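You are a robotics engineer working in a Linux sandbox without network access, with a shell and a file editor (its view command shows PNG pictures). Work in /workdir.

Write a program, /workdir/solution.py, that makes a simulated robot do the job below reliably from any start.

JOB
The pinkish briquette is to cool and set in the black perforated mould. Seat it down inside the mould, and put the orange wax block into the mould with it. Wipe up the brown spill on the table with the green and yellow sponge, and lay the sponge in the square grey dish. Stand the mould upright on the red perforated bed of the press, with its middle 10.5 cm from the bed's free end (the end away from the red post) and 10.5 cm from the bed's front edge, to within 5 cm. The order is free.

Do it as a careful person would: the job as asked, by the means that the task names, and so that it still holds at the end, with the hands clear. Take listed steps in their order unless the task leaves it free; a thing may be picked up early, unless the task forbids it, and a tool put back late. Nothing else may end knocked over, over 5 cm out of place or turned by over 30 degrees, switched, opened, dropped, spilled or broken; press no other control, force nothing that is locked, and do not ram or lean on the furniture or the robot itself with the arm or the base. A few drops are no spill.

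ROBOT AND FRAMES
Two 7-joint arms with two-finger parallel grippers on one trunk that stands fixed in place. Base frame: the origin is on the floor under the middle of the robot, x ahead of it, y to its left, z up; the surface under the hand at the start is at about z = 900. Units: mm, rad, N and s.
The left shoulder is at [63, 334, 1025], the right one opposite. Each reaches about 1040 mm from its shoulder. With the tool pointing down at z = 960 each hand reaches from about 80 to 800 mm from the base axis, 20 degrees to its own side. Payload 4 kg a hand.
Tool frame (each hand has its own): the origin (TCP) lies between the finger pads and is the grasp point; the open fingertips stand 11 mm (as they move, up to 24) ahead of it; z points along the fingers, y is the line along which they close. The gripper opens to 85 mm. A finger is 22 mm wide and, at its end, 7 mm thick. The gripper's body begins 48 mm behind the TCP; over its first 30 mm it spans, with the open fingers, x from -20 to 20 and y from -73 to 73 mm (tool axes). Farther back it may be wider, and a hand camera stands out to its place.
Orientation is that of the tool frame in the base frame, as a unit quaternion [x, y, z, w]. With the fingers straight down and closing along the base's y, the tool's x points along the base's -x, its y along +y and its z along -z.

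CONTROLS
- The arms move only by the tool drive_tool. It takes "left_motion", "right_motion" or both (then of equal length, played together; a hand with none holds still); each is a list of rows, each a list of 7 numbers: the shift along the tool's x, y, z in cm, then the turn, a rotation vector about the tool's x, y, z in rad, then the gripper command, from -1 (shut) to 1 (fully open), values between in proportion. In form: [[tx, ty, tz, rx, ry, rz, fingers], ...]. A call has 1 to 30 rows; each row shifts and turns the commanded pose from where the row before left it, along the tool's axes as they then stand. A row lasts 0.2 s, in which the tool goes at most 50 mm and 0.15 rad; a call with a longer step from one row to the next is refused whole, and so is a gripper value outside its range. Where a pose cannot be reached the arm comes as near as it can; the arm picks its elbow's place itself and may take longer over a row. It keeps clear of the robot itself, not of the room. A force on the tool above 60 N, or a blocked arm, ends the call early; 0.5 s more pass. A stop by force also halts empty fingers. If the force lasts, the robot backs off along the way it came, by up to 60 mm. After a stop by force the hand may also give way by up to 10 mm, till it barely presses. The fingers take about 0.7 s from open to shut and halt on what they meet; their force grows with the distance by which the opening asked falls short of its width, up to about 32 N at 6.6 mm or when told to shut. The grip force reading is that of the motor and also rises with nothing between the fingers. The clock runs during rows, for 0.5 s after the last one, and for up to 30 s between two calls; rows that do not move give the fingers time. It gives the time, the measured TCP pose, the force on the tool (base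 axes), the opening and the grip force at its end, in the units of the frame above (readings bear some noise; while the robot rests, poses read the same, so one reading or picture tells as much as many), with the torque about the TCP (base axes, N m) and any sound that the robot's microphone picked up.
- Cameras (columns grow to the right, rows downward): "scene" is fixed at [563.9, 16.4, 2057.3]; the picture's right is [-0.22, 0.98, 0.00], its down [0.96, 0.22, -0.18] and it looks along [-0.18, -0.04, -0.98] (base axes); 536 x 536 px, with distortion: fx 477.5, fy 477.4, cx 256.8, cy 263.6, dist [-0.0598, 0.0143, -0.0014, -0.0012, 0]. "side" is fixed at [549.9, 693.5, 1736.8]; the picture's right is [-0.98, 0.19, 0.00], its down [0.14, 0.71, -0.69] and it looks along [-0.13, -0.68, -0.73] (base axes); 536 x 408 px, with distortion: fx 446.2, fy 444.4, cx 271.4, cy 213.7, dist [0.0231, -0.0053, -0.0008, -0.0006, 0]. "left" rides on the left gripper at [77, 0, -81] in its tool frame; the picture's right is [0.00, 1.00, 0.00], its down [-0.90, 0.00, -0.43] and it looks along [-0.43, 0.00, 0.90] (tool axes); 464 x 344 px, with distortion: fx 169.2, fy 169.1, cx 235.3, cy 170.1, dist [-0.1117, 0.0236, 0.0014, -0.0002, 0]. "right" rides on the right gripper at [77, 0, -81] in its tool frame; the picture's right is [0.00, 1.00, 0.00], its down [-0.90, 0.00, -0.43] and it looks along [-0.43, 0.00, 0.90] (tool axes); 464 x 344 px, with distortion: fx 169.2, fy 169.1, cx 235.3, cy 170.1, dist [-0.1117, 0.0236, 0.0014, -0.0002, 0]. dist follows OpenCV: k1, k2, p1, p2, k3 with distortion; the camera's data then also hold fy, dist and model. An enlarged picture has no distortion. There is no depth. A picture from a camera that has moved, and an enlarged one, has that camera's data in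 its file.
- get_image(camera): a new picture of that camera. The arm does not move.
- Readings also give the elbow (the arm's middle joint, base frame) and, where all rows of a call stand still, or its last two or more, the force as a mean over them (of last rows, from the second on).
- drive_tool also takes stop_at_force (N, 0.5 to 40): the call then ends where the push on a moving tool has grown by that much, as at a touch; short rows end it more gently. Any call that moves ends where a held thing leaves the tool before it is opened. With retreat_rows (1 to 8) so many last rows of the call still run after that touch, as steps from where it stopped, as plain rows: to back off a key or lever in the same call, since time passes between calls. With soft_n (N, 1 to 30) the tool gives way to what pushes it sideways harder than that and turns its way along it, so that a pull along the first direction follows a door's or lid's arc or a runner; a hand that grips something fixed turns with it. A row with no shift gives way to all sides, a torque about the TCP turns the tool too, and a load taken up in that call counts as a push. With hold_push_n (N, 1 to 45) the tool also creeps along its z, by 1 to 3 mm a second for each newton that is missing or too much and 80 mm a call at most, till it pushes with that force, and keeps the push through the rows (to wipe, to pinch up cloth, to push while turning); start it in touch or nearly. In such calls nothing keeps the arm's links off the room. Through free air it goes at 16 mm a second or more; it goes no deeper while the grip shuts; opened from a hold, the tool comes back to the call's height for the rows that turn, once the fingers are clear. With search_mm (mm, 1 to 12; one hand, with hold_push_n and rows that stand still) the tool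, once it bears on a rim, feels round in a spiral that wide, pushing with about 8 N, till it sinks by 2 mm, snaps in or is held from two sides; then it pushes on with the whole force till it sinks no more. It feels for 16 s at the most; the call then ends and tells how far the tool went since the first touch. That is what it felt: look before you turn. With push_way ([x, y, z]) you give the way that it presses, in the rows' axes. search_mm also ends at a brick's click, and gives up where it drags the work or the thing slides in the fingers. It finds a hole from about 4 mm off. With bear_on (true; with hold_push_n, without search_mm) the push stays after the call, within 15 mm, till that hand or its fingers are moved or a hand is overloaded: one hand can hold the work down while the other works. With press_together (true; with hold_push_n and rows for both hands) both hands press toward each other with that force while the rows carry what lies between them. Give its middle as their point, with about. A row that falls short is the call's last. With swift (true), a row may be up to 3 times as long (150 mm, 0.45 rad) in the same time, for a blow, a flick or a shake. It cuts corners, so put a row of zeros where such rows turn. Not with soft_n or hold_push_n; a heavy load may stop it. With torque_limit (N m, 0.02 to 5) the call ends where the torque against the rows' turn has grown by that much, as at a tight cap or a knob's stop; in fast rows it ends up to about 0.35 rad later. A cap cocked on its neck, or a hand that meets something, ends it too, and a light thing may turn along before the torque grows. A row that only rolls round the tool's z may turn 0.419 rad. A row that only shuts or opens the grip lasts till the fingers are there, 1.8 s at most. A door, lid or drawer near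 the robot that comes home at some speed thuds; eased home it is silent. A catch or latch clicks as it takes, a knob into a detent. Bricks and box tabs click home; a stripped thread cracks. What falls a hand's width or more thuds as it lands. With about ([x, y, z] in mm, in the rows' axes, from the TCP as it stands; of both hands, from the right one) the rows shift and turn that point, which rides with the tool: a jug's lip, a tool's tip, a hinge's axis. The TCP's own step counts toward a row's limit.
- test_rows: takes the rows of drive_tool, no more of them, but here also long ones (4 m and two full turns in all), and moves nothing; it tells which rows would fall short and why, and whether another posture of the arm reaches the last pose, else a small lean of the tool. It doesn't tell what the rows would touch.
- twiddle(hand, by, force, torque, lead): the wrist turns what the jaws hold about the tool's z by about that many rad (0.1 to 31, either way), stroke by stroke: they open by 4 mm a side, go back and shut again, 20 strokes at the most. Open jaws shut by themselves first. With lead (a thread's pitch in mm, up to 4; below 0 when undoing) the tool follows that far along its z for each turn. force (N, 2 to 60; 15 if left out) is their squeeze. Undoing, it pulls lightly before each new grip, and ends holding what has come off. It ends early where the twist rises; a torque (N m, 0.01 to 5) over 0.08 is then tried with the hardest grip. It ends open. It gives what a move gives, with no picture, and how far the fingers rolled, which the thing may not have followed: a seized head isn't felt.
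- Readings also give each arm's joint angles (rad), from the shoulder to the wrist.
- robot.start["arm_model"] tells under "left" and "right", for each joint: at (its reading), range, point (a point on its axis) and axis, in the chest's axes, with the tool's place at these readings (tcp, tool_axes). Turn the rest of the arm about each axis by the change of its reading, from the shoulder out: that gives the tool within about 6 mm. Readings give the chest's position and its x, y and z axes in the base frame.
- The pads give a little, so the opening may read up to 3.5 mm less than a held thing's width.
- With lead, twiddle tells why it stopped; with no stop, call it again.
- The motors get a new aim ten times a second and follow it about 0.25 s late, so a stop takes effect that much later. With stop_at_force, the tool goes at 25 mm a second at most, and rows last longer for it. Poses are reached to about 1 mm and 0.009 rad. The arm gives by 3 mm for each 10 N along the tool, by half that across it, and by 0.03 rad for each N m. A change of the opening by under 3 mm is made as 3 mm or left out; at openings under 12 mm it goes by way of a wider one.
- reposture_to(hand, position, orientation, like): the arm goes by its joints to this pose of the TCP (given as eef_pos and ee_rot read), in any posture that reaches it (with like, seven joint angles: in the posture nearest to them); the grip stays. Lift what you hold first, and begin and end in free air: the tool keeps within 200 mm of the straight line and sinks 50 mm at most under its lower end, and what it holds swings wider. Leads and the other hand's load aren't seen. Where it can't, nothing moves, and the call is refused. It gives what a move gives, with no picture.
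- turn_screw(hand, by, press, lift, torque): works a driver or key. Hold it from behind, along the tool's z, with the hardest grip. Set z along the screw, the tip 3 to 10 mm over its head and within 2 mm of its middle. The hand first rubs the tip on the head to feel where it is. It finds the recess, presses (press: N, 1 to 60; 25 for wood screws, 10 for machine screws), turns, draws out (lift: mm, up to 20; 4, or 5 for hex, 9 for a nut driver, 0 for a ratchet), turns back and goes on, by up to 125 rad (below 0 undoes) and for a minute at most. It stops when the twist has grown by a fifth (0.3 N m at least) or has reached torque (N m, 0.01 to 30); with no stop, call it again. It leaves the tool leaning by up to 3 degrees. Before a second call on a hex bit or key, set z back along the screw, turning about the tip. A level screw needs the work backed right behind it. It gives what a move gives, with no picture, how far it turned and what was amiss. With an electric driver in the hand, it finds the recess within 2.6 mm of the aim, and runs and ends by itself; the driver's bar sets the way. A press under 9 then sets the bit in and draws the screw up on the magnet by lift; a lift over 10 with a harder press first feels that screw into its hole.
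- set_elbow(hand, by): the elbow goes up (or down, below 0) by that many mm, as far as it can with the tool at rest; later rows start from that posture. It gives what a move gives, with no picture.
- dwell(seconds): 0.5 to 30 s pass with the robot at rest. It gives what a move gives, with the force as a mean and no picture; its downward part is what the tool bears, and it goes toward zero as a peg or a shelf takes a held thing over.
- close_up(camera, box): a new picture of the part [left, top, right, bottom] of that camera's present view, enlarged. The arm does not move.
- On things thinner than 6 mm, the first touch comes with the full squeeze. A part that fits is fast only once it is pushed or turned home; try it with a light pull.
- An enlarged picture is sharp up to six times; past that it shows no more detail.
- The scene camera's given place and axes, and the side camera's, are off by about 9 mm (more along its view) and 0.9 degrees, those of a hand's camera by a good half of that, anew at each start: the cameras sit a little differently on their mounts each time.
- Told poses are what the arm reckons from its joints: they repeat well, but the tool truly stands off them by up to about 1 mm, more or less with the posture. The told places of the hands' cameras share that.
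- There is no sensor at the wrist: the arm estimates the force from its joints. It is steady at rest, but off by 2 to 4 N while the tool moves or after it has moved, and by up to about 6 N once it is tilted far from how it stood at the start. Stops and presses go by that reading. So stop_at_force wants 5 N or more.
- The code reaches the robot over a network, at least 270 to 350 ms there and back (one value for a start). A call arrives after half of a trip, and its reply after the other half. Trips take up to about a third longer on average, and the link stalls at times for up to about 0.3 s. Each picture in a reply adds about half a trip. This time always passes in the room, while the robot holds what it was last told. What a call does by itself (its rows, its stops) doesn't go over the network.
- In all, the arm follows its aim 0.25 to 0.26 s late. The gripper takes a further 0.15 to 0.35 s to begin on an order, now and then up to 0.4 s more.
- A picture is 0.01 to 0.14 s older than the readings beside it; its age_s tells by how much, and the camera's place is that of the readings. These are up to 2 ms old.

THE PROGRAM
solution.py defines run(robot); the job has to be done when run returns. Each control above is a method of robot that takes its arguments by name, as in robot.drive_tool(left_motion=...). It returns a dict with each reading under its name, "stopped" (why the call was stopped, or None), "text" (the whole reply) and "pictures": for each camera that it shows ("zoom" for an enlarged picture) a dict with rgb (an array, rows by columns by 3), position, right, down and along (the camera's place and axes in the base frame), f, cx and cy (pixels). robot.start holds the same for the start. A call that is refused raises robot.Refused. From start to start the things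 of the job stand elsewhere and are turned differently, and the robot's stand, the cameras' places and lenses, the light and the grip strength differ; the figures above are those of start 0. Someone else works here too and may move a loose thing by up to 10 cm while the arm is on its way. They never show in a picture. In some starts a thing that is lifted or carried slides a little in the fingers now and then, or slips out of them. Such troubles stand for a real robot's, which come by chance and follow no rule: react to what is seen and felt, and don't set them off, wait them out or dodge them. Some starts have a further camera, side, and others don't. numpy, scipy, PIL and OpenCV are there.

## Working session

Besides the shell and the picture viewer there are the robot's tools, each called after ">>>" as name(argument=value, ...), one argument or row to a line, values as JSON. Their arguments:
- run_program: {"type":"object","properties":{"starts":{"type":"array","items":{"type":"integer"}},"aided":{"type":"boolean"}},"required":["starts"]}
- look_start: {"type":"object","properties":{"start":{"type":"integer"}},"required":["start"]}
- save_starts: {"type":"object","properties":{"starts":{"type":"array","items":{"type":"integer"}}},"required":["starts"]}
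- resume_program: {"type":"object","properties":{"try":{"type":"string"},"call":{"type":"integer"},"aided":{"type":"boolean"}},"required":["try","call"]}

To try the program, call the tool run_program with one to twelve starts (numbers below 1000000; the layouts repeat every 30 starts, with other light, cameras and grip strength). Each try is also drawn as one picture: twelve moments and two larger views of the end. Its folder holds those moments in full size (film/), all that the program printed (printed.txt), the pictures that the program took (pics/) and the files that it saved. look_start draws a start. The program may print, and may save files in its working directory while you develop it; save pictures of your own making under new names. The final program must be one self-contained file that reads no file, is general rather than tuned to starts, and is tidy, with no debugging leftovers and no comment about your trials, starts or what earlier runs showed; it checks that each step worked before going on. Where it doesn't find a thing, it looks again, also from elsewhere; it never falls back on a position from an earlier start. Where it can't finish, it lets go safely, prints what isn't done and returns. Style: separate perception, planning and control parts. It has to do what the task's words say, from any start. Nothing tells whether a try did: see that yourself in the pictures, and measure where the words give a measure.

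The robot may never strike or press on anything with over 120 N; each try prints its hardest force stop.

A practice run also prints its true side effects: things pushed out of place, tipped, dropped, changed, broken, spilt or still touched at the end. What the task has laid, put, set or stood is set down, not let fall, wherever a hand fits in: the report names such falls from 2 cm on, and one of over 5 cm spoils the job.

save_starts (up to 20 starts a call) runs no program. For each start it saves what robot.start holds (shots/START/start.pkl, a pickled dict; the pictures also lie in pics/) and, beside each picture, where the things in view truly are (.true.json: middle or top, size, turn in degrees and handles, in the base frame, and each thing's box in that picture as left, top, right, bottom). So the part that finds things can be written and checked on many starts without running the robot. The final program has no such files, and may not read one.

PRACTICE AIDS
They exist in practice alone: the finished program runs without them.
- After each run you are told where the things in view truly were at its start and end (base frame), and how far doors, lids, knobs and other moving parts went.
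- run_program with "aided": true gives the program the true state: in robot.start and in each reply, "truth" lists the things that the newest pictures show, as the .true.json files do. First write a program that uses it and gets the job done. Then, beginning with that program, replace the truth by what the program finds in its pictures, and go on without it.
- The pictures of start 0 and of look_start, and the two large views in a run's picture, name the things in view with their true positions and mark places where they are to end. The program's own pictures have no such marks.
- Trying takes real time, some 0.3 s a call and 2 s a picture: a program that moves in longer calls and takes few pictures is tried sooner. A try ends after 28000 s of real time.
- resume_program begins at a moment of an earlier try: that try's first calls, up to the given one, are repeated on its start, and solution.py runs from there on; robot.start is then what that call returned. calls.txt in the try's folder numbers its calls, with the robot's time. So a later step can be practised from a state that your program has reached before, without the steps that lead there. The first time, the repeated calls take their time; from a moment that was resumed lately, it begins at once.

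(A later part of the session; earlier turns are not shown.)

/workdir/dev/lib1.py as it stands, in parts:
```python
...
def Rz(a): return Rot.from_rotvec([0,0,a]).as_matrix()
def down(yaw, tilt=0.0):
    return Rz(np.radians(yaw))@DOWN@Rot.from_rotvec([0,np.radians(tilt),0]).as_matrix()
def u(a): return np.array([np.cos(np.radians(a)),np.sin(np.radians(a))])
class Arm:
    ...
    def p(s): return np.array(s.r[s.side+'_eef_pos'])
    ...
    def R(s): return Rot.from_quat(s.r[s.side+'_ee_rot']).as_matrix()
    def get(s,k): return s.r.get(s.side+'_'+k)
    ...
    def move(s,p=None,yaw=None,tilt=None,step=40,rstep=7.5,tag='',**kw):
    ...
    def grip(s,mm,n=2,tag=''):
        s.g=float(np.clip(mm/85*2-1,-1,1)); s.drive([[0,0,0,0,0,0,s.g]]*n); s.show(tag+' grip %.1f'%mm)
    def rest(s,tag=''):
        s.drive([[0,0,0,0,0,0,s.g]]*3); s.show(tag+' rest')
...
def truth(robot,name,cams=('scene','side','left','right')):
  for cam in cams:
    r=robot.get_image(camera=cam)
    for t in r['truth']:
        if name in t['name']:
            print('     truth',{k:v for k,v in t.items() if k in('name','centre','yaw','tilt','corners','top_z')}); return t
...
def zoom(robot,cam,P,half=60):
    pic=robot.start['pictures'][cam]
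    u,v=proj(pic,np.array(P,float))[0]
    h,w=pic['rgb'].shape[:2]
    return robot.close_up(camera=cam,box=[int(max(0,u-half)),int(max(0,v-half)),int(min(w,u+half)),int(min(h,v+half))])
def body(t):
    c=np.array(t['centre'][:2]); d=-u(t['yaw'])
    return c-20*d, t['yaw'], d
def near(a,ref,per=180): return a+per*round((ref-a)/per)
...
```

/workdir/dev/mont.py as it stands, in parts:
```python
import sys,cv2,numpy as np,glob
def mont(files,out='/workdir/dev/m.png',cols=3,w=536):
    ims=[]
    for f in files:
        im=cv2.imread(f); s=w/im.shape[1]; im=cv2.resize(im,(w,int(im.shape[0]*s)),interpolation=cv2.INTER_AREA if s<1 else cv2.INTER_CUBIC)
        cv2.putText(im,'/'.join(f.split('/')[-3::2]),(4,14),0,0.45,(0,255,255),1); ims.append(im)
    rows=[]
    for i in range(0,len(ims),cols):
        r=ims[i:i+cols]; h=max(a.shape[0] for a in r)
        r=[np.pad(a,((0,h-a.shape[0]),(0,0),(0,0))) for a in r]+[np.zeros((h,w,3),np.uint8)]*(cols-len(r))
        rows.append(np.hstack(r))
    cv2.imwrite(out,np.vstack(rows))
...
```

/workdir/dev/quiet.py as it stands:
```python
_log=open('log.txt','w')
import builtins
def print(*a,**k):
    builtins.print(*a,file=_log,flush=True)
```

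```bash
cd /workdir; ls runs/008_start1; for s in 1 5; do echo == $s; grep -n -A16 "grip 22" runs/008_start$s/log.txt | head -24 | cut -c1-250; done; grep -h -E "STOP|>>" runs/008_start*/log.txt | grep -v "changed by as much" | cut -c1-200 | sort | uniq -c
```

```text
calls.txt
film
film.png
log.txt
pics
printed.txt
solution.py
== 1
43:t=64.9 l  grip 22.0 p [ 491.4   79.8 1099.6] F [-0.26, 0.52, -1.53] T [-0.06, -0.03, 0.05] open 22.1 0.1 q [ 0.5  0.5 -0.   1.1  0.   1.6  0.8]
44-t=68.3 l  move err [ 0.8 -0.7  0.6] 0.002 p [ 504.6   25.  1060.6] F [-1.7, 1.0, -0.1] T [-0.15, -0.15, 0.07] open 22.1 0.0 q [ 1.   0.4  0.3  1.4  0.3  1.1 -1.1]
45-     truth {'name': 'briquette mould', 'centre': [489.0, 90.0, 950.0], 'yaw': -77.0, 'tilt': 0}
46-t=70.0 l  move err [0.7 0.4 0.2] 0.002 p [ 504.5   26.1 1040.2] F [-0.6, 0.1, -0.2] T [-0.03, -0.11, 0.02] open 22.1 0.0 q [ 1.1  0.4  0.4  1.5  0.3  1.  -1.1]
47-t=72.8 l  move err [ 0.1 -0.1 -0.5] 0.003 p [503.9  25.6 989.5] F [0.0, 0.4, 0.5] T [-0.07, -0.13, 0.15] open 22.1 0.1 q [ 1.1  0.4  0.4  1.6  0.3  0.9 -1.1]
48-t=74.7 l  grip 0.0 p [504.   25.3 989.8] F [0.19, 0.13, 0.61] T [-0.01, 0.01, 0.09] open 3.9 29.9 q [ 1.1  0.4  0.4  1.6  0.3  0.9 -1.1]
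49-  STOP stopped in row 5 (left hand): the held thing left the tool; the commanded pose is now the measured one
50-t=76.7 l  move err [ 1.2 -0.9  1.7] 0.003 p [ 505.    24.8 1056.7] F [-1.1, -0.1, 0.0] T [-0.12, -0.17, 0.18] open 0.0 26.5 q [ 1.   0.4  0.4  1.4  0.2  1.1 -1. ]
51-t=78.2 l  rest p [ 504.9   24.8 1057. ] F [-0.3, -0.39, -0.51] T [-0.09, -0.22, -0.16] open 0.0 26.8 q [ 1.   0.4  0.4  1.4  0.2  1.1 -1. ]
52-     truth {'name': 'briquette mould', 'centre': [490.0, 80.0, 950.0], 'yaw': -76.0, 'tilt': 0}
53-t=80.5 l  move err [-0.6 -0.1  0.1] 0.003 p [ 519.4   53.9 1055.1] F [0.2, 0.0, 0.0] T [0.0, -0.03, -0.1] open 0.0 26.6 q [ 0.9  0.3  0.3  1.6  0.2  0.9 -0.7]
54-t=84.4 l  move err [-0.8 -0.5  0.5] 0.006 p [ 779.2  158.5 1055.5] F [-1.4, 1.0, 0.9] T [-0.08, -0.16, -0.15] open 0.0 26.3 q [ 0.4  0.8  0.2  0.7 -0.1  1.2 -0.2]
55-     truth {'name': 'briquette mould', 'centre': [490.0, 80.0, 950.0], 'yaw': -76.0, 'tilt': 0}
56-t=88.1 l  move err [0.  0.3 0.1] 0.005 p [ 780.   159.3 1025.1] F [0.2, 0.1, 1.0] T [-0.02, 0.06, 0.16] open 0.0 26.8 q [ 0.4  0.8  0.2  0.8 -0.1  1.1 -0.2]
57:t=89.8 l  grip 22.0 p [ 780.   159.4 1025.3] F [0.06, 0.08, 0.93] T [-0.02, 0.04, 0.16] open 22.1 0.2 q [ 0.4  0.8  0.2  0.8 -0.1  1.1 -0.2]
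58-t=91.3 l  move err [-0.5  0.  -0.6] 0.005 p [ 749.5  159.  1099.4] F [-0.2, 1.1, -1.4] T [-0.24, -0.16, 0.0] open 22.1 0.2 q [ 0.4  0.7  0.2  0.8 -0.   1.3 -0.2]
59-t=95.2 l  move err [ 0.9 -0.5  0.2] 0.005 p [ 350.9  299.5 1200.2] F [-0.3, -0.7, 0.0] T [-0.04, -0.13, 0.0] open 22.1 0.0 q [ 0.3 -0.   0.2  1.4  0.   1.8 -0.1]
60-t=97.2 l  move err [ 0.4 -0.4 -0.3] 0.002 p [ 300.4  419.6 1199.7] F [1.0, -0.7, 0.3] T [0.03, 0.0, 0.06] open 22.1 0.1 q [ 0.3 -0.2  0.5  1.5  0.1  1.8  1. ]
61-     truth {'name': 'briquette mould', 'centre': [490.0, 80.0, 950.0], 'yaw': -76.0, 'tilt': 0}
62-     truth {'name': 'sponge', 'centre': [452.0, -264.0, 916.0], 'corners': [[497.0, -294.0, 917.0], [496.0, -234.0, 903.0], [407.0, -235.0, 903.0], [408.0, -295.0, 903.0]], 'top_z': 932.0}
63-t=103.0 r  move err [-0.6 -0.8 -0.9] 0.008 p [ 451.4 -264.8 1079.1] F [-0.4, 0.2, 0.1] T [0.0, -0.06, 0.02] open 85.1 0.1 q [ 0.4  0.2  0.2  1.5 -0.   1.4 -0.1]
64-     truth {'name': 'sponge', 'centre': [452.0, -264.0, 916.0], 'corners': [[497.0, -294.0, 917.0], [496.0, -234.0, 903.0], [407.0, -235.0, 903.0], [408.0, -295.0, 903.0]], 'top_z': 932.0}
65-t=104.9 r  move err [-1.2 -1.2 -1.5] 0.006 p [ 450.8 -265.2  998.5] F [0.4, 0.2, 0.2] T [0.04, 0.15, 0.02] open 85.1 0.1 q [ 0.3  0.3  0.2  1.7 -0.1  1.2 -0.1]
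66-     truth {'name': 'sponge', 'centre': [452.0, -264.0, 916.0], 'corners': [[497.0, -294.0, 917.0], [496.0, -234.0, 903.0], [407.0, -235.0, 903.0], [408.0, -295.0, 903.0]], 'top_z': 932.0}
== 5
43:t=63.1 l  grip 22.0 p [ 378.8   65.1 1099.4] F [-0.51, 1.1, -0.04] T [-0.32, -0.21, 0.21] open 21.8 0.0 q [ 0.8  0.2  0.2  1.4 -0.   1.5 -0.4]
44-t=66.5 l  move err [ 0.8  0.8 -0.6] 0.004 p [ 324.5   78.6 1059.4] F [-2.0, 0.9, 1.2] T [-0.08, -0.39, 0.41] open 21.8 0.0 q [ 0.6  0.1  0.2  1.9 -0.5  1.2  1.6]
45-     truth {'name': 'briquette mould', 'centre': [388.0, 63.0, 950.0], 'yaw': 167.0, 'tilt': 0}
46-t=68.2 l  move err [-0.2  1.1 -1.1] 0.005 p [ 323.5   78.9 1038.9] F [-2.6, 1.1, 1.7] T [0.0, -0.35, 0.17] open 21.8 0.1 q [ 0.6  0.1  0.2  1.9 -0.5  1.1  1.6]
47-t=71.2 l  move err [ 0.1  0.8 -0.4] 0.005 p [323.8  78.6 989.6] F [-2.7, 1.0, 1.6] T [-0.2, -0.26, 0.25] open 21.8 0.0 q [ 0.5  0.1  0.2  2.  -0.6  1.   1.7]
48-t=73.0 l  grip 0.0 p [323.3  78.7 989.9] F [-3.41, 1.19, 1.77] T [-0.12, -0.27, 0.12] open 4.1 20.9 q [ 0.5  0.1  0.2  2.  -0.6  1.   1.7]
49-t=75.0 l  move err [ 0.2  1.  -1. ] 0.025 p [ 323.9   78.8 1054. ] F [-3.1, 0.9, -16.0] T [0.09, 0.37, 0.25] open 5.2 23.0 q [ 0.5  0.1  0.2  1.9 -0.5  1.2  1.6]
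50-t=77.1 l  rest p [ 323.2   78.6 1054.9] F [-2.25, -0.06, -15.51] T [0.24, 0.56, 0.03] open 5.2 22.0 q [ 0.6  0.1  0.2  1.9 -0.5  1.2  1.6]
51-     truth {'name': 'briquette mould', 'centre': [386.0, 64.0, 1011.0], 'yaw': 167.0, 'tilt': 3}
52-  STOP stopped in row 18 (left hand): the held thing left the tool; the commanded pose is now the measured one
53-t=81.8 l  move err [-49.    7.8   2.3] 0.616 p [ 421.    61.8 1057.3] F [-1.9, -0.6, 1.8] T [-0.05, -0.16, 0.09] open 0.0 19.4 q [ 0.7  0.1  0.   1.9  0.   0.8 -0. ]
54-t=85.9 l  move err [-0.1  0.7 -0.4] 0.007 p [ 729.9  109.7 1054.6] F [-1.0, 0.5, 0.3] T [-0.31, 0.04, -0.04] open 0.0 19.1 q [ 0.5  0.7  0.2  0.9 -0.   1.1 -0.3]
55-     truth {'name': 'briquette mould', 'centre': [416.0, 73.0, 950.0], 'yaw': -132.0, 'tilt': 0}
56-t=89.4 l  move err [ 0.5 -0.3 -0.9] 0.005 p [ 730.5  108.7 1024.1] F [-0.7, 0.8, 0.8] T [-0.39, 0.0, 0.08] open 0.0 19.3 q [ 0.5  0.7  0.2  1.  -0.   1.  -0.3]
57:t=91.2 l  grip 22.0 p [ 730.6  108.8 1024.4] F [-0.73, 0.78, 0.73] T [-0.39, 0.0, 0.08] open 21.8 0.0 q [ 0.5  0.7  0.2  1.  -0.   1.  -0.3]
58-t=92.7 l  move err [-0.6 -0.2 -0.2] 0.003 p [ 699.4  108.8 1099.8] F [-1.5, 0.5, 0.1] T [-0.02, -0.19, -0.09] open 21.8 0.2 q [ 0.5  0.6  0.2  0.9  0.   1.2 -0.4]
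59-t=95.8 l  move err [-0.6  0.3 -0.5] 0.010 p [ 349.4  300.3 1199.5] F [-1.6, 0.3, 0.1] T [-0.17, -0.1, 0.02] open 21.8 0.1 q [ 0.4 -0.1  0.2  1.4  0.   1.8 -0.1]
60-t=98.0 l  move err [0.3 0.1 0.3] 0.002 p [ 300.3  420.1 1200.3] F [-1.9, 0.0, 0.3] T [0.04, -0.27, -0.04] open 21.8 0.2 q [ 0.4 -0.2  0.6  1.5  0.1  1.8  1. ]
61-     truth {'name': 'briquette mould', 'centre': [416.0, 73.0, 950.0], 'yaw': -132.0, 'tilt': 0}
62-     truth {'name': 'sponge', 'centre': [389.0, -372.0, 916.0], 'corners': [[439.0, -351.0, 903.0], [389.0, -318.0, 903.0], [339.0, -393.0, 929.0], [389.0, -426.0, 903.0]], 'top_z': 932.0}
63-t=102.2 r  move err [-0.6 -0.3  0.2] 0.003 p [ 388.4 -372.3 1080.2] F [-1.4, 1.3, 0.2] T [-0.36, -0.38, 0.17] open 85.1 0.0 q [ 0.1  0.   0.3  1.7 -0.   1.4  1.1]
64-     truth {'name': 'sponge', 'centre': [389.0, -372.0, 916.0], 'corners': [[439.0, -351.0, 903.0], [389.0, -318.0, 903.0], [339.0, -393.0, 929.0], [389.0, -426.0, 903.0]], 'top_z': 932.0}
65-t=103.9 r  move err [-0.4 -1.4  0.2] 0.005 p [ 388.6 -373.4 1000.2] F [-0.2, -0.5, 0.3] T [-0.06, 0.01, 0.08] open 85.1 0.1 q [ 0.1  0.1  0.3  1.9 -0.   1.1  1.2]
66-     truth {'name': 'sponge', 'centre': [389.0, -372.0, 916.0], 'corners': [[439.0, -351.0, 903.0], [389.0, -318.0, 903.0], [339.0, -393.0, 929.0], [389.0, -426.0, 903.0]], 'top_z': 932.0}
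      1    >> right hand out of reach, approached as far as the arm can: row 4 (row 4: joint 4, 6 at its end (1 is at the shoulder); short by 18.0 mm and 0.0 rad)
      1   STOP stopped in row 18 (left hand): the held thing left the tool; the commanded pose is now the measured one
      1   STOP stopped in row 5 (left hand): the held thing left the tool; the commanded pose is now the measured one
```

```bash
cd /workdir; grep -h "open 4.0\|open 3.9\|open 4.1" runs/00[78]_start*/log.txt runs/007_start0/printed.txt | grep "grip 0" | sed 's/.*open//' | cut -c1-12 | tr '\n' ';'; cat > dev/e5.py <<'E'
TILT=22
def run(robot):
    L=Arm(robot,'left'); R=Arm(robot,'right')
    T={t['name']:t for t in robot.start['truth']}
    bed=np.array(T['press loading bed']['top'])
    R.move([330,-400,1200],yaw=-60)
    for attempt in range(3):
        c,yaw,d=body(truth(robot,'mould',('left','scene')))
        L.grip(25)
        gy=near(90+yaw,140)
        L.move([*(c-46*d),1120],gy,TILT)
        c,yaw,d=body(truth(robot,'mould',('left','scene')))
        gy=near(90+yaw,140)
        L.move([*(c-46*d),1045],gy,TILT)
        L.move([*(c-46*d),985],step=5,stop_at_force=8)
        L.grip(0)
        if L.move([*(c-46*d),1055],step=10): continue
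        L.rest()
        truth(robot,'mould',('left','scene'))
        off=(Rz(np.radians(180-gy))[:2,:2]@(-46*d))
        mid=np.array([bed[0]-260,120])
        if L.move([*(mid+off),1055],180,step=20,rstep=4): continue
        if L.move([*(bed[:2]+off-[8,0]),1055],180,step=20): 
            L.move([bed[0]-250,150,1150]); continue
        L.rest()
        truth(robot,'mould',('left','scene'))
        L.move([*(bed[:2]+off-[8,0]),1022],step=4,stop_at_force=12)
        L.grip(25)
        L.move([*(bed[:2]+off-[40,0]),1110])
        break
    L.move([bed[0]-250,200,1150])
    L.grip(85)
    for attempt in range(3):
        b=truth(robot,'wet',('left','scene'))
        L.move([*b['centre'][:2],1130],near(90+b['yaw'],120),TILT)
        for k in range(2):
            b=truth(robot,'wet',('left','scene'))
            L.move([*b['centre'][:2],1040-k*50],near(90+b['yaw'],120))
        b=truth(robot,'wet',('left','scene'))
        gy=near(90+b['yaw'],120)
        back=u(gy)*10   # pad contact centre lies ahead of the TCP
        back=-(down(gy,TILT)@[2,0,8])[:2]
        L.move([*(b['centre'][:2]+back),990],gy)
        L.move([*(b['centre'][:2]+back),957+16.2-14],step=5,stop_at_force=8)
        L.grip(0)
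        if L.move([*(b['centre'][:2]+back),1000],step=10): L.grip(85); L.move([*L.cp[:2],1130]); continue
        L.rest()
        truth(robot,'wet',('left','scene'))
        c,yaw,d=body(truth(robot,'mould',('scene','left')))
        gy=near(90+yaw,180)
        back=-(down(gy,TILT)@[2,0,8])[:2]
        if L.move([bed[0]-300,200,1020],step=25) or L.move([bed[0]-260,c[1],1125],gy,step=25) or L.move([*(c+back),1125],gy,step=25):
            L.grip(85); L.move([bed[0]-250,200,1150]); continue
        L.rest()
        robot.get_image(camera='side')
        truth(robot,'wet',('left','scene'))
        c,yaw,d=body(truth(robot,'mould',('left','scene')))
        L.move([*(c+back),1118],near(90+yaw,180))
        L.move([*(c+back),1055],step=5,stop_at_force=6)
        truth(robot,'wet',('left','scene'))
        L.grip(85)
        L.move([*(c+back-[30,0]),1140])
        truth(robot,'wet',('left','scene'))
        break
    L.move([bed[0]-250,200,1150])
    for attempt in range(3):
        w=truth(robot,'wax b')
        L.grip(65)
        L.move([*w['centre'][:2],1100],near(w['yaw'],100))
        w=truth(robot,'wax b',('left','scene'))
        L.move([*w['centre'][:2],1000],near(w['yaw'],100))
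        w=truth(robot,'wax b',('left','scene'))
        back=-(down(L.yaw,TILT)@[2,0,14])[:2]
        L.move([*(w['centre'][:2]+back),960],near(w['yaw'],100))
        L.move([*(w['centre'][:2]+back),928],step=5,stop_at_force=8)
        L.grip(0)
        if L.move([*w['centre'][:2],1100],step=25): continue
        c,yaw,d=body(truth(robot,'mould'))
        if L.move([bed[0]-200,c[1],1100],near(90+yaw,180),step=25) or L.move([*c,1100],step=25): L.move([bed[0]-250,200,1150]); continue
        L.move([*c,1028],step=5,stop_at_force=6)
        L.grip(48)
        L.move([*(c-[30,0]),1130])
        truth(robot,'wax b',('left','scene'))
        break
    L.move([350,300,1200],180,0)
    L.move([300,420,1200],135,0)
    truth(robot,'mould',('scene',))
E
cat dev/quiet.py dev/lib1.py dev/e5.py > solution.py
```

```text
 3.9 29.9 q ; 4.1 36.2 q ; 3.9 38.4 q ; 4.1 38.2 q ; 4.1 20.9 q ; 4.1 39.0 q ; 4.0 27.1 q ; 4.1 29.0 q ;
```

>>> run_program(
  starts=[1,5,9,12],
  aided=true,
)

```text
start 1: the program ran to its end; ended at 118 s after 68 calls; force stops 0; side effects: sponge was laid on the spill, not wiped over it; picture: runs/009_start1/film.png
truly, at the start (base frame, mm): wet paper briquette middle [421.0, 430.0, 928.0], turned 171.0 degrees; briquette mould middle [488.0, 90.0, 950.0], turned -77.0 degrees; wax block middle [590.0, 300.0, 911.0], turned -90.0 degrees; sponge middle [452.0, -264.0, 916.0]; clip dish middle [437.0, -408.0, 912.0], turned 85.0 degrees; press loading bed top [780.0, 205.0, 945.0], turned -90.0 degrees; briquette press ram middle [780.0, -45.0, 1092.0], slid to 0.0 (shut -2.0, open 50.0)
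truly, at the end (base frame, mm): wet paper briquette middle [477.0, -56.0, 932.0], turned -90.0 degrees; briquette mould middle [479.0, -33.0, 950.0], turned -90.0 degrees; wax block middle [489.0, -52.0, 972.0], turned 1.0 degrees; sponge middle [452.0, -264.0, 916.0]; clip dish middle [437.0, -408.0, 912.0], turned 85.0 degrees; press loading bed top [780.0, 205.0, 945.0], turned -90.0 degrees; rubber glove middle [610.0, 563.0, 1028.0], its own corners [[647.0, 617.0, 973.0], [655.0, 519.0, 973.0], [585.0, 530.0, 952.0], [574.0, 608.0, 975.0]], 35% lying open
truly, parts that move: briquette press ram slides from -2 (shut) to 50 (open) mm: 0 at the start, 0 to 0 on the way, 0 at the end; briquette press lever turns from 0 (shut) to 38 (open) degrees: -0 at the start, -0 to -0 on the way, -0 at the end

start 5: the program ran to its end; ended at 120 s after 68 calls; force stops 0; side effects: sponge was laid on the spill, not wiped over it; picture: runs/009_start5/film.png
truly, at the start (base frame, mm): wet paper briquette middle [440.0, 320.0, 928.0], turned 0.0 degrees; briquette mould middle [388.0, 63.0, 950.0], turned 167.0 degrees; wax block middle [540.0, 250.0, 911.0], turned -90.0 degrees; sponge middle [389.0, -372.0, 916.0]; clip dish middle [656.0, -423.0, 912.0], turned 6.0 degrees; press loading bed top [730.0, 155.0, 945.0], turned -90.0 degrees; briquette press ram middle [730.0, -95.0, 1092.0], slid to 0.0 (shut -2.0, open 50.0); briquette press lever middle [730.0, 90.0, 1324.0], turned to -0.0 degrees (shut 0.0, open 38.0); rubber glove middle [560.0, 513.0, 1028.0], its own corners [[597.0, 567.0, 973.0], [605.0, 469.0, 973.0], [535.0, 480.0, 952.0], [524.0, 558.0, 975.0]], 35% lying open
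truly, at the end (base frame, mm): wet paper briquette middle [353.0, -32.0, 932.0], turned 167.0 degrees; briquette mould middle [371.0, -32.0, 950.0], turned 167.0 degrees; wax block middle [354.0, 1.0, 972.0], turned 72.0 degrees; sponge middle [389.0, -372.0, 916.0]; clip dish middle [656.0, -423.0, 912.0], turned 6.0 degrees; press loading bed top [730.0, 155.0, 945.0], turned -90.0 degrees; rubber glove middle [560.0, 513.0, 1028.0], its own corners [[597.0, 567.0, 973.0], [605.0, 469.0, 973.0], [535.0, 480.0, 952.0], [524.0, 558.0, 975.0]], 35% lying open; rubber glove middle [595.0, 642.0, 1026.0], its own corners [[596.0, 695.0, 979.0], [539.0, 617.0, 981.0], [595.0, 589.0, 959.0], [642.0, 654.0, 942.0]], 32% lying open; pulp wad middle [665.0, 550.0, 952.0], turned -54.0 degrees; pulp wad middle [695.0, 455.0, 952.0], turned -83.0 degrees
truly, parts that move: briquette press ram slides from -2 (shut) to 50 (open) mm: 0 at the start, 0 to 0 on the way, 0 at the end; briquette press lever turns from 0 (shut) to 38 (open) degrees: -0 at the start, -0 to -0 on the way, -0 at the end

start 9: the program ran to its end; ended at 119 s after 68 calls; force stops 0; side effects: sponge was laid on the spill, not wiped over it; picture: runs/009_start9/film.png
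truly, at the start (base frame, mm): wet paper briquette middle [490.0, 320.0, 928.0], turned 0.0 degrees; briquette mould middle [427.0, 57.0, 950.0], turned 5.0 degrees; wax block middle [590.0, 250.0, 911.0], turned -90.0 degrees; sponge middle [403.0, -382.0, 916.0]; clip dish middle [622.0, -355.0, 912.0], turned -20.0 degrees; press loading bed top [780.0, 155.0, 945.0], turned -90.0 degrees; briquette press ram middle [780.0, -95.0, 1092.0], slid to 0.0 (shut -2.0, open 50.0); briquette press lever middle [780.0, 90.0, 1324.0], turned to -0.0 degrees (shut 0.0, open 38.0)
truly, at the end (base frame, mm): wet paper briquette middle [770.0, 153.0, 977.0], turned 90.0 degrees; briquette mould middle [771.0, 135.0, 995.0], turned 90.0 degrees; wax block middle [778.0, 152.0, 1017.0], turned 0.0 degrees; sponge middle [403.0, -382.0, 916.0]; clip dish middle [622.0, -355.0, 912.0], turned -20.0 degrees; rubber glove middle [610.0, 513.0, 1028.0], its own corners [[647.0, 567.0, 973.0], [655.0, 469.0, 973.0], [585.0, 480.0, 952.0], [574.0, 558.0, 975.0]], 35% lying open; rubber glove middle [645.0, 642.0, 1026.0], its own corners [[646.0, 695.0, 979.0], [590.0, 617.0, 981.0], [645.0, 589.0, 959.0], [692.0, 654.0, 942.0]], 32% lying open
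truly, parts that move: briquette press ram slides from -2 (shut) to 50 (open) mm: 0 at the start, 0 to 0 on the way, 0 at the end; briquette press lever turns from 0 (shut) to 38 (open) degrees: -0 at the start, -0 to -0 on the way, -0 at the end

start 12: the program ran to its end; ended at 117 s after 68 calls; force stops 0; side effects: sponge was laid on the spill, not wiped over it; picture: runs/009_start12/film.png
truly, at the start (base frame, mm): wet paper briquette middle [402.0, 291.0, 928.0], turned -178.0 degrees; briquette mould middle [520.0, 80.0, 950.0], turned -178.0 degrees; wax block middle [590.0, 250.0, 911.0], turned -90.0 degrees; sponge middle [479.0, -398.0, 916.0]; clip dish middle [720.0, -380.0, 912.0], turned -121.0 degrees; press loading bed top [780.0, 155.0, 945.0], turned -90.0 degrees
truly, at the end (base frame, mm): wet paper briquette middle [468.0, -49.0, 932.0], turned 180.0 degrees; briquette mould middle [489.0, -51.0, 950.0], turned -180.0 degrees; wax block middle [474.0, 60.0, 925.0], turned 73.0 degrees; sponge middle [479.0, -398.0, 916.0]; clip dish middle [720.0, -380.0, 912.0], turned -121.0 degrees; press loading bed top [780.0, 155.0, 945.0], turned -90.0 degrees; rubber glove middle [610.0, 513.0, 1028.0], its own corners [[647.0, 567.0, 973.0], [655.0, 469.0, 973.0], [585.0, 480.0, 952.0], [574.0, 558.0, 975.0]], 35% lying open; rubber glove middle [645.0, 642.0, 1026.0], its own corners [[646.0, 695.0, 979.0], [590.0, 617.0, 981.0], [645.0, 589.0, 959.0], [692.0, 654.0, 942.0]], 32% lying open; pulp wad middle [715.0, 550.0, 952.0], turned -54.0 degrees; pulp wad middle [745.0, 455.0, 952.0], turned -83.0 degrees; pulp tub middle [805.0, 530.0, 1026.0], turned 50.0 degrees; pulp wad middle [775.0, 630.0, 952.0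], turned -61.0 degrees; pulp wad middle [805.0, 530.0, 952.0], turned -51.0 degrees; pulp wad middle [845.0, 430.0, 952.0], turned -82.0 degrees; pulp wad middle [875.0, 610.0, 952.0], turned -71.0 degrees; pulp wad middle [900.0, 520.0, 952.0], turned -85.0 degrees
truly, parts that move: briquette press ram slides from -2 (shut) to 50 (open) mm: 0 at the start, 0 to 0 on the way, 0 at the end; briquette press lever turns from 0 (shut) to 38 (open) degrees: -0 at the start, -0 to -0 on the way, -0 at the end
```

```bash
cd /workdir; for s in 1 5; do echo == $s; head -16 runs/009_start$s/log.txt | cut -c1-190; done;  echo == 9; sed -n 8,45p runs/009_start9/log.txt | cut -c1-190
```

```text
== 1
t=2.4 r  move err [-0.6 -0.8 -0.1] 0.007 p [ 329.4 -400.8 1199.9] F [0.1, 0.6, 0.4] T [-0.05, 0.13, 0.15] open 85.1 0.0 q [ 0.2 -0.1  0.4  1.4  0.   1.8  2.3]
     truth {'name': 'briquette mould', 'centre': [488.0, 90.0, 950.0], 'yaw': -77.0, 'tilt': 0}
t=5.2 l  grip 25.0 p [ 346.7  146.4 1191.6] F [0.86, -0.27, 0.06] T [-0.1, 0.18, -0.05] open 24.4 0.1 q [ 0.5  0.1 -0.1  1.3  0.   1.8  2.6]
t=11.3 l  move err [-0.1 -0.3  0.2] 0.004 p [ 502.7   25.4 1120.2] F [-0.9, 0.8, 0.5] T [-0.33, 0.03, 0.17] open 24.4 0.1 q [ 1.   0.4  0.3  1.2  0.2  1.3 -1. ]
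     truth {'name': 'briquette mould', 'centre': [488.0, 90.0, 950.0], 'yaw': -77.0, 'tilt': 0}
t=13.1 l  move err [-0.4  0.1  0.4] 0.005 p [ 502.4   25.8 1045.4] F [0.0, 0.2, -0.9] T [-0.04, -0.25, 0.15] open 24.4 0.1 q [ 1.   0.4  0.3  1.4  0.2  1.1 -1. ]
  STOP stopped in row 6 (left hand): the force on the tool changed by as much as was asked; the commanded pose now lies on the row's line, as far along as the tool got
t=15.2 l  move err [ 0.3 -0.5 42.1] 0.004 p [ 503.1   25.2 1027.1] F [-1.5, 0.8, 1.0] T [-0.09, -0.21, 0.15] open 24.4 0.1 q [ 1.   0.4  0.3  1.5  0.2  1.  -1. ]
t=17.1 l  grip 0.0 p [ 503.2   25.4 1027. ] F [-1.42, 0.69, 0.93] T [-0.05, -0.09, -0.03] open 0.0 26.4 q [ 1.   0.4  0.3  1.5  0.2  1.  -1. ]
t=18.6 l  move err [-0.2  0.4 -0.1] 0.003 p [ 502.6   26.1 1054.9] F [-0.2, -0.3, -1.1] T [0.05, -0.17, -0.24] open 0.0 26.5 q [ 1.   0.4  0.3  1.4  0.2  1.1 -1. ]
t=20.1 l  rest p [ 502.5   26.1 1055.1] F [-0.25, -0.25, -0.88] T [-0.04, -0.15, -0.22] open 0.0 26.6 q [ 1.   0.4  0.3  1.4  0.2  1.1 -1. ]
     truth {'name': 'briquette mould', 'centre': [459.0, 4.0, 950.0], 'yaw': -76.0, 'tilt': 0}
t=22.4 l  move err [-0.6  0.4 -0.5] 0.006 p [ 519.4   74.4 1054.5] F [-1.3, -0.3, -1.5] T [0.0, -0.31, 0.01] open 0.0 26.9 q [ 0.8  0.3  0.2  1.6  0.2  1.  -0.7]
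t=26.1 l  move err [ 0.   1.4 -0.9] 0.008 p [ 772.   160.4 1054.1] F [0.1, 0.5, 0.6] T [-0.26, 0.11, -0.1] open 0.0 27.0 q [ 0.3  0.8  0.2  0.7 -0.1  1.3 -0.2]
t=27.7 l  rest p [ 771.9  161.3 1054.3] F [-0.41, 0.66, 1.14] T [-0.19, -0.06, -0.19] open 0.0 26.8 q [ 0.3  0.8  0.2  0.7 -0.1  1.3 -0.2]
     truth {'name': 'briquette mould', 'centre': [459.0, 4.0, 950.0], 'yaw': -76.0, 'tilt': 0}
== 5
t=2.5 r  move err [ 0.1 -0.5 -0.1] 0.004 p [ 330.1 -400.5 1199.9] F [0.3, 0.5, -0.2] T [-0.15, -0.14, 0.15] open 85.1 0.1 q [ 0.1 -0.1  0.4  1.4  0.   1.8  2.3]
     truth {'name': 'briquette mould', 'centre': [388.0, 63.0, 950.0], 'yaw': 167.0, 'tilt': 0}
t=5.5 l  grip 25.0 p [ 335.2  169.8 1191.1] F [-0.16, 0.92, -0.09] T [-0.18, 0.13, 0.06] open 24.4 0.1 q [ 0.4  0.  -0.1  1.4  0.   1.7  2.6]
t=8.5 l  move err [0.  0.4 0.4] 0.004 p [ 323.7   78.2 1120.4] F [-2.8, 0.7, 1.8] T [-0.1, -0.43, 0.08] open 24.8 0.1 q [ 0.4  0.  -0.   1.7 -0.4  1.4  1.4]
     truth {'name': 'briquette mould', 'centre': [388.0, 63.0, 950.0], 'yaw': 167.0, 'tilt': 0}
t=10.2 l  move err [-0.8  0.1 -0.3] 0.003 p [ 322.9   77.9 1044.7] F [-2.0, 0.4, 1.1] T [-0.14, -0.33, 0.23] open 24.8 0.0 q [ 0.4  0.1 -0.   1.9 -0.4  1.1  1.5]
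  STOP stopped in row 6 (left hand): the force on the tool changed by as much as was asked; the commanded pose now lies on the row's line, as far along as the tool got
t=12.3 l  move err [ 0.6  0.1 41.1] 0.006 p [ 324.3   77.9 1026.1] F [-1.9, 1.4, 2.0] T [-0.18, -0.33, 0.09] open 24.8 0.1 q [ 0.4  0.1 -0.   1.9 -0.4  1.1  1.5]
t=14.0 l  grip 0.0 p [ 324.2   77.6 1026.2] F [-2.07, 1.05, 2.27] T [-0.01, -0.32, 0.08] open 0.0 19.7 q [ 0.4  0.1 -0.   1.9 -0.4  1.1  1.5]
t=15.4 l  move err [-0.1  0.2 -0.1] 0.005 p [ 323.6   78.  1054.9] F [-2.4, 0.8, 1.1] T [-0.23, -0.49, 0.04] open 0.0 19.2 q [ 0.4  0.1 -0.   1.8 -0.4  1.2  1.5]
t=16.8 l  rest p [ 323.6   77.9 1054.5] F [-2.44, 0.72, 1.14] T [-0.23, -0.5, 0.05] open 0.0 19.6 q [ 0.4  0.1 -0.   1.8 -0.4  1.2  1.5]
     truth {'name': 'briquette mould', 'centre': [371.0, -31.0, 950.0], 'yaw': 167.0, 'tilt': 0}
t=23.4 l  move err [ 0.   0.1 -1.7] 0.011 p [ 470.    74.1 1053.3] F [-1.6, 0.0, -0.9] T [-0.1, -0.02, 0.02] open 0.0 19.8 q [ 0.7  0.2  0.   1.7  0.3  1.  -0.8]
t=26.8 l  move err [-0.4  0.5 -2.6] 0.010 p [ 721.6  109.5 1052.4] F [-1.1, 0.0, -0.6] T [-0.08, 0.03, 0.01] open 0.0 19.4 q [ 0.4  0.7  0.   0.9  0.1  1.2 -0.4]
t=28.2 l  rest p [ 721.6  109.9 1052.7] F [-0.76, 0.38, -0.89] T [-0.26, 0.05, 0.13] open 0.0 19.7 q [ 0.4  0.7  0.   0.9  0.1  1.2 -0.4]
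     truth {'name': 'briquette mould', 'centre': [371.0, -31.0, 950.0], 'yaw': 167.0, 'tilt': 0}
== 9
t=15.7 l  grip 0.0 p [492.6  63.3 985.4] F [4.22, 0.57, 3.63] T [-0.12, 0.55, -0.16] open 4.0 36.2 q [ 0.4  0.4  0.1  1.6 -0.5  1.   1.4]
t=18.0 l  move err [0.3 1.  0.3] 0.007 p [ 493.    63.8 1055.3] F [1.8, 1.4, -9.2] T [-0.19, -0.11, -0.25] open 4.0 35.4 q [ 0.4  0.3  0.1  1.5 -0.4  1.2  1.3]
t=19.4 l  rest p [ 492.3   63.5 1054.9] F [2.1, 1.37, -8.42] T [-0.16, -0.11, -0.34] open 4.0 35.8 q [ 0.4  0.3  0.1  1.5 -0.4  1.2  1.3]
     truth {'name': 'briquette mould', 'centre': [426.0, 58.0, 1019.0], 'yaw': 5.0, 'tilt': 1}
t=25.2 l  move err [0.1 0.6 0.4] 0.004 p [ 520.1  166.6 1055.4] F [0.7, 0.1, -10.5] T [0.34, -0.03, -0.07] open 4.0 35.9 q [ 0.9  0.2  0.5  1.7  0.1  0.9 -0.4]
t=29.4 l  move err [0.6 0.7 0. ] 0.003 p [ 772.6  201.7 1055. ] F [0.3, 1.2, -9.4] T [0.27, 0.15, -0.21] open 4.0 35.7 q [ 0.4  0.8  0.4  0.7 -0.3  1.3 -0.1]
t=30.8 l  rest p [ 772.7  201.7 1055. ] F [0.09, 1.13, -9.39] T [0.28, 0.11, -0.22] open 4.0 36.0 q [ 0.4  0.8  0.4  0.7 -0.3  1.3 -0.1]
     truth {'name': 'briquette mould', 'centre': [771.0, 134.0, 1018.0], 'yaw': 90.0, 'tilt': 1}
  STOP stopped in row 9 (left hand): the force on the tool changed by as much as was asked; the commanded pose now lies on the row's line, as far along as the tool got
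t=34.2 l  move err [-0.1  1.6  8.9] 0.010 p [ 771.9  202.6 1030.9] F [1.7, 0.4, -2.8] T [0.29, 0.87, -0.2] open 4.0 35.4 q [ 0.4  0.8  0.4  0.8 -0.3  1.2 -0.1]
t=37.0 l  grip 25.0 p [ 772.1  202.5 1029.8] F [2.48, 0.54, -0.87] T [0.07, 0.62, -0.12] open 24.8 0.0 q [ 0.4  0.8  0.4  0.8 -0.3  1.2 -0.1]
t=38.4 l  move err [-0.1 -1.5 -1.5] 0.011 p [ 739.9  199.5 1108.5] F [2.4, 0.2, -0.9] T [0.02, 0.35, -0.34] open 24.8 0.1 q [ 0.4  0.7  0.4  0.7 -0.2  1.3 -0.1]
t=40.6 l  move err [ 0.3 -1.  -0.5] 0.012 p [ 530.3  199.  1149.5] F [2.6, 0.3, -0.3] T [0.08, 0.35, -0.26] open 24.8 0.0 q [ 0.7  0.2  0.4  1.4  0.1  1.2 -0.3]
t=42.6 l  grip 85.0 p [ 530.4  199.1 1149.3] F [2.6, 0.0, -0.44] T [0.12, 0.33, -0.24] open 85.2 0.1 q [ 0.7  0.2  0.4  1.4  0.1  1.2 -0.3]
     truth {'name': 'wet paper briquette', 'centre': [490.0, 320.0, 928.0], 'yaw': 0.0, 'tilt': 0}
t=46.6 l  move err [ 0.7 -0.8  0.7] 0.009 p [ 490.7  319.2 1130.7] F [2.9, 0.9, 0.4] T [-0.18, 0.41, -0.5] open 85.2 0.1 q [ 0.1  0.3  0.4  1.3 -0.5  1.7  1.9]
     truth {'name': 'wet paper briquette', 'centre': [490.0, 320.0, 928.0], 'yaw': 0.0, 'tilt': 0}
t=48.7 l  move err [ 0.4 -0.1  0.3] 0.011 p [ 490.4  319.9 1040.3] F [1.4, 0.7, 1.3] T [-0.28, 0.17, -0.15] open 85.2 0.1 q [ 0.1  0.4  0.4  1.5 -0.5  1.4  2. ]
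     truth {'name': 'wet paper briquette', 'centre': [490.0, 320.0, 928.0], 'yaw': 0.0, 'tilt': 0}
t=50.5 l  move err [-0.3  0.4  0.1] 0.011 p [489.7 320.4 990.1] F [3.2, 1.6, 1.7] T [-0.22, 0.65, -0.26] open 85.2 0.0 q [ 0.1  0.4  0.4  1.6 -0.5  1.3  2.1]
     truth {'name': 'wet paper briquette', 'centre': [490.0, 320.0, 928.0], 'yaw': 0.0, 'tilt': 0}
t=52.1 l  move err [-0.1  0.6  0.6] 0.011 p [489.9 325.5 990.6] F [2.4, -0.7, 2.0] T [0.28, 0.29, -0.3] open 85.2 0.0 q [ 0.1  0.4  0.4  1.6 -0.5  1.3  2.1]
t=54.3 l  move err [-0.1  0.4  0.6] 0.013 p [489.9 325.3 959.8] F [2.9, 1.5, 2.2] T [-0.13, 0.45, -0.28] open 85.2 0.0 q [ 0.   0.4  0.4  1.7 -0.6  1.2  2.2]
t=56.7 l  grip 0.0 p [489.5 325.4 960.1] F [2.33, 1.1, 2.41] T [-0.16, 0.71, -0.43] open 80.0 38.7 q [ 0.   0.4  0.4  1.7 -0.6  1.2  2.2]
t=58.6 l  move err [ 0.1 -0.4  1.1] 0.013 p [ 490.1  324.5 1001.1] F [1.2, 0.7, -7.8] T [-0.36, 0.07, -0.3] open 80.0 38.3 q [ 0.   0.4  0.4  1.6 -0.5  1.3  2.1]
t=60.1 l  rest p [ 490.2  324.4 1000.8] F [1.22, 0.73, -7.79] T [-0.37, 0.06, -0.3] open 80.0 38.8 q [ 0.   0.4  0.4  1.6 -0.5  1.3  2.1]
     truth {'name': 'wet paper briquette', 'centre': [491.0, 319.0, 969.0], 'yaw': 0.0, 'tilt': 0}
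     truth {'name': 'briquette mould', 'centre': [771.0, 135.0, 995.0], 'yaw': 90.0, 'tilt': 0}
t=63.4 l  move err [-0.4 -0.3 -0.7] 0.011 p [ 479.6  199.7 1019.3] F [1.5, 2.1, -6.6] T [-0.28, 0.11, -0.23] open 80.0 38.5 q [ 0.3  0.3  0.4  1.6 -0.5  1.3  1.8]
t=66.7 l  move err [-0.7 -1.  -0.2] 0.014 p [ 519.3  154.  1124.8] F [1.1, 0.3, -8.4] T [-0.15, 0.25, -0.22] open 80.0 38.9 q [ 1.1  0.2  0.8  1.5 -0.   1.1 -0.3]
t=69.8 l  move err [-0.8 -2.3 -2.2] 0.011 p [ 765.3  152.7 1122.8] F [2.4, 0.6, -9.2] T [-0.1, 0.57, -0.14] open 80.0 38.9 q [ 0.4  0.9  0.6  0.3 -0.4  1.6 -0.2]
t=71.2 l  rest p [ 765.4  152.8 1123. ] F [1.68, 0.9, -9.46] T [-0.14, 0.42, -0.11] open 80.0 38.6 q [ 0.4  0.9  0.6  0.3 -0.4  1.6 -0.2]
     truth {'name': 'wet paper briquette', 'centre': [770.0, 152.0, 1091.0], 'yaw': 90.0, 'tilt': 1}
     truth {'name': 'briquette mould', 'centre': [771.0, 135.0, 995.0], 'yaw': 90.0, 'tilt': 0}
t=73.8 l  move err [-0.1 -2.2 -2.1] 0.011 p [ 766.   152.8 1115.9] F [3.7, 0.3, -7.6] T [0.22, 0.59, -0.13] open 80.0 38.7 q [ 0.4  0.9  0.6  0.4 -0.4  1.6 -0.2]
  STOP stopped in row 13 (left hand): the force on the tool changed by as much as was asked; the commanded pose now lies on the row's line, as far along as the tool got
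t=77.2 l  move err [-0.7 -2.   7.3] 0.011 p [ 765.4  153.  1062.3] F [2.3, 1.7, -5.9] T [-0.04, 0.58, -0.24] open 80.0 38.2 q [ 0.5  0.8  0.6  0.7 -0.4  1.3 -0.1]
     truth {'name': 'wet paper briquette', 'centre': [770.0, 152.0, 1030.0], 'yaw': 90.0, 'tilt': 1}
```

```bash
cd /workdir; cat > dev/data.py <<'E'
import json,glob,pickle,numpy as np,cv2,os
from scipy.spatial.transform import Rotation as Rot
def load_pic(png):
    d=json.load(open(png[:-4]+'.json')); p={k:(np.array(v) if isinstance(v,list) else v) for k,v in d.items()}
    p['rgb']=cv2.imread(png)[:,:,::-1].copy(); return p
def shot(i):
    s=pickle.load(open(f'/workdir/shots/{i}/start.pkl','rb'))
    th={}
    for f in glob.glob(f'/workdir/shots/{i}/pics/*.true.json'):
        for t in json.load(open(f))['things']: th[t['name']]=t
    if 'pictures' not in s: s['pictures']={c:s[c] for c in('scene','left','right','side') if c in s}
    return s,th
def proj(pic,P):
    d=P-pic['position']; z=d@pic['along']
    x=d@pic['right']/z; y=d@pic['down']/z
    if 'dist' in pic:
        k1,k2,p1,p2,k3=pic['dist']; r2=x*x+y*y; k=1+k1*r2+k2*r2*r2
        x,y=x*k+2*p1*x*y+p2*(r2+2*x*x), y*k+p1*(r2+2*y*y)+2*p2*x*y
    return np.stack([pic['f']*x+pic['cx'],pic.get('fy',pic['f'])*y+pic['cy']],-1)
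def ortho(pic,z,x0,x1,y0,y1,res=1.0,img=None):
    X,Y=np.meshgrid(np.arange(x0,x1,res),np.arange(y0,y1,res),indexing='ij')
    uv=proj(pic,np.stack([X,Y,X*0+z],-1)).astype(np.float32)
    return cv2.remap(pic['rgb'] if img is None else img,uv[...,0],uv[...,1],cv2.INTER_LINEAR)
E
python3 - <<'E'
import sys; sys.path.insert(0,'/workdir/dev')
from data import *
acc=[]
for z in (900,945):
  a=[]
  for i in range(20):
    s,th=shot(i); b=th['press loading bed']['top']
    a.append(ortho(s['pictures']['scene'],z,b[0]-500,b[0]+300,b[1]-850,b[1]+650,1.0))
  m=np.median(np.array(a),0).astype(np.uint8)[:,:,::-1].copy()
  for x in range(-500,300,100): cv2.line(m,(0,x+500),(1500,x+500),(0,255,255),1); cv2.putText(m,str(x),(2,x+512),0,.4,(0,255,255))
  for y in range(-800,650,100): cv2.line(m,(y+850,0),(y+850,800),(0,255,255),1); cv2.putText(m,str(y),(y+852,24),0,.4,(0,255,255))
  acc.append(m)
cv2.imwrite('/workdir/dev/m.png',np.vstack(acc))
E
```

```text
(no output)
```

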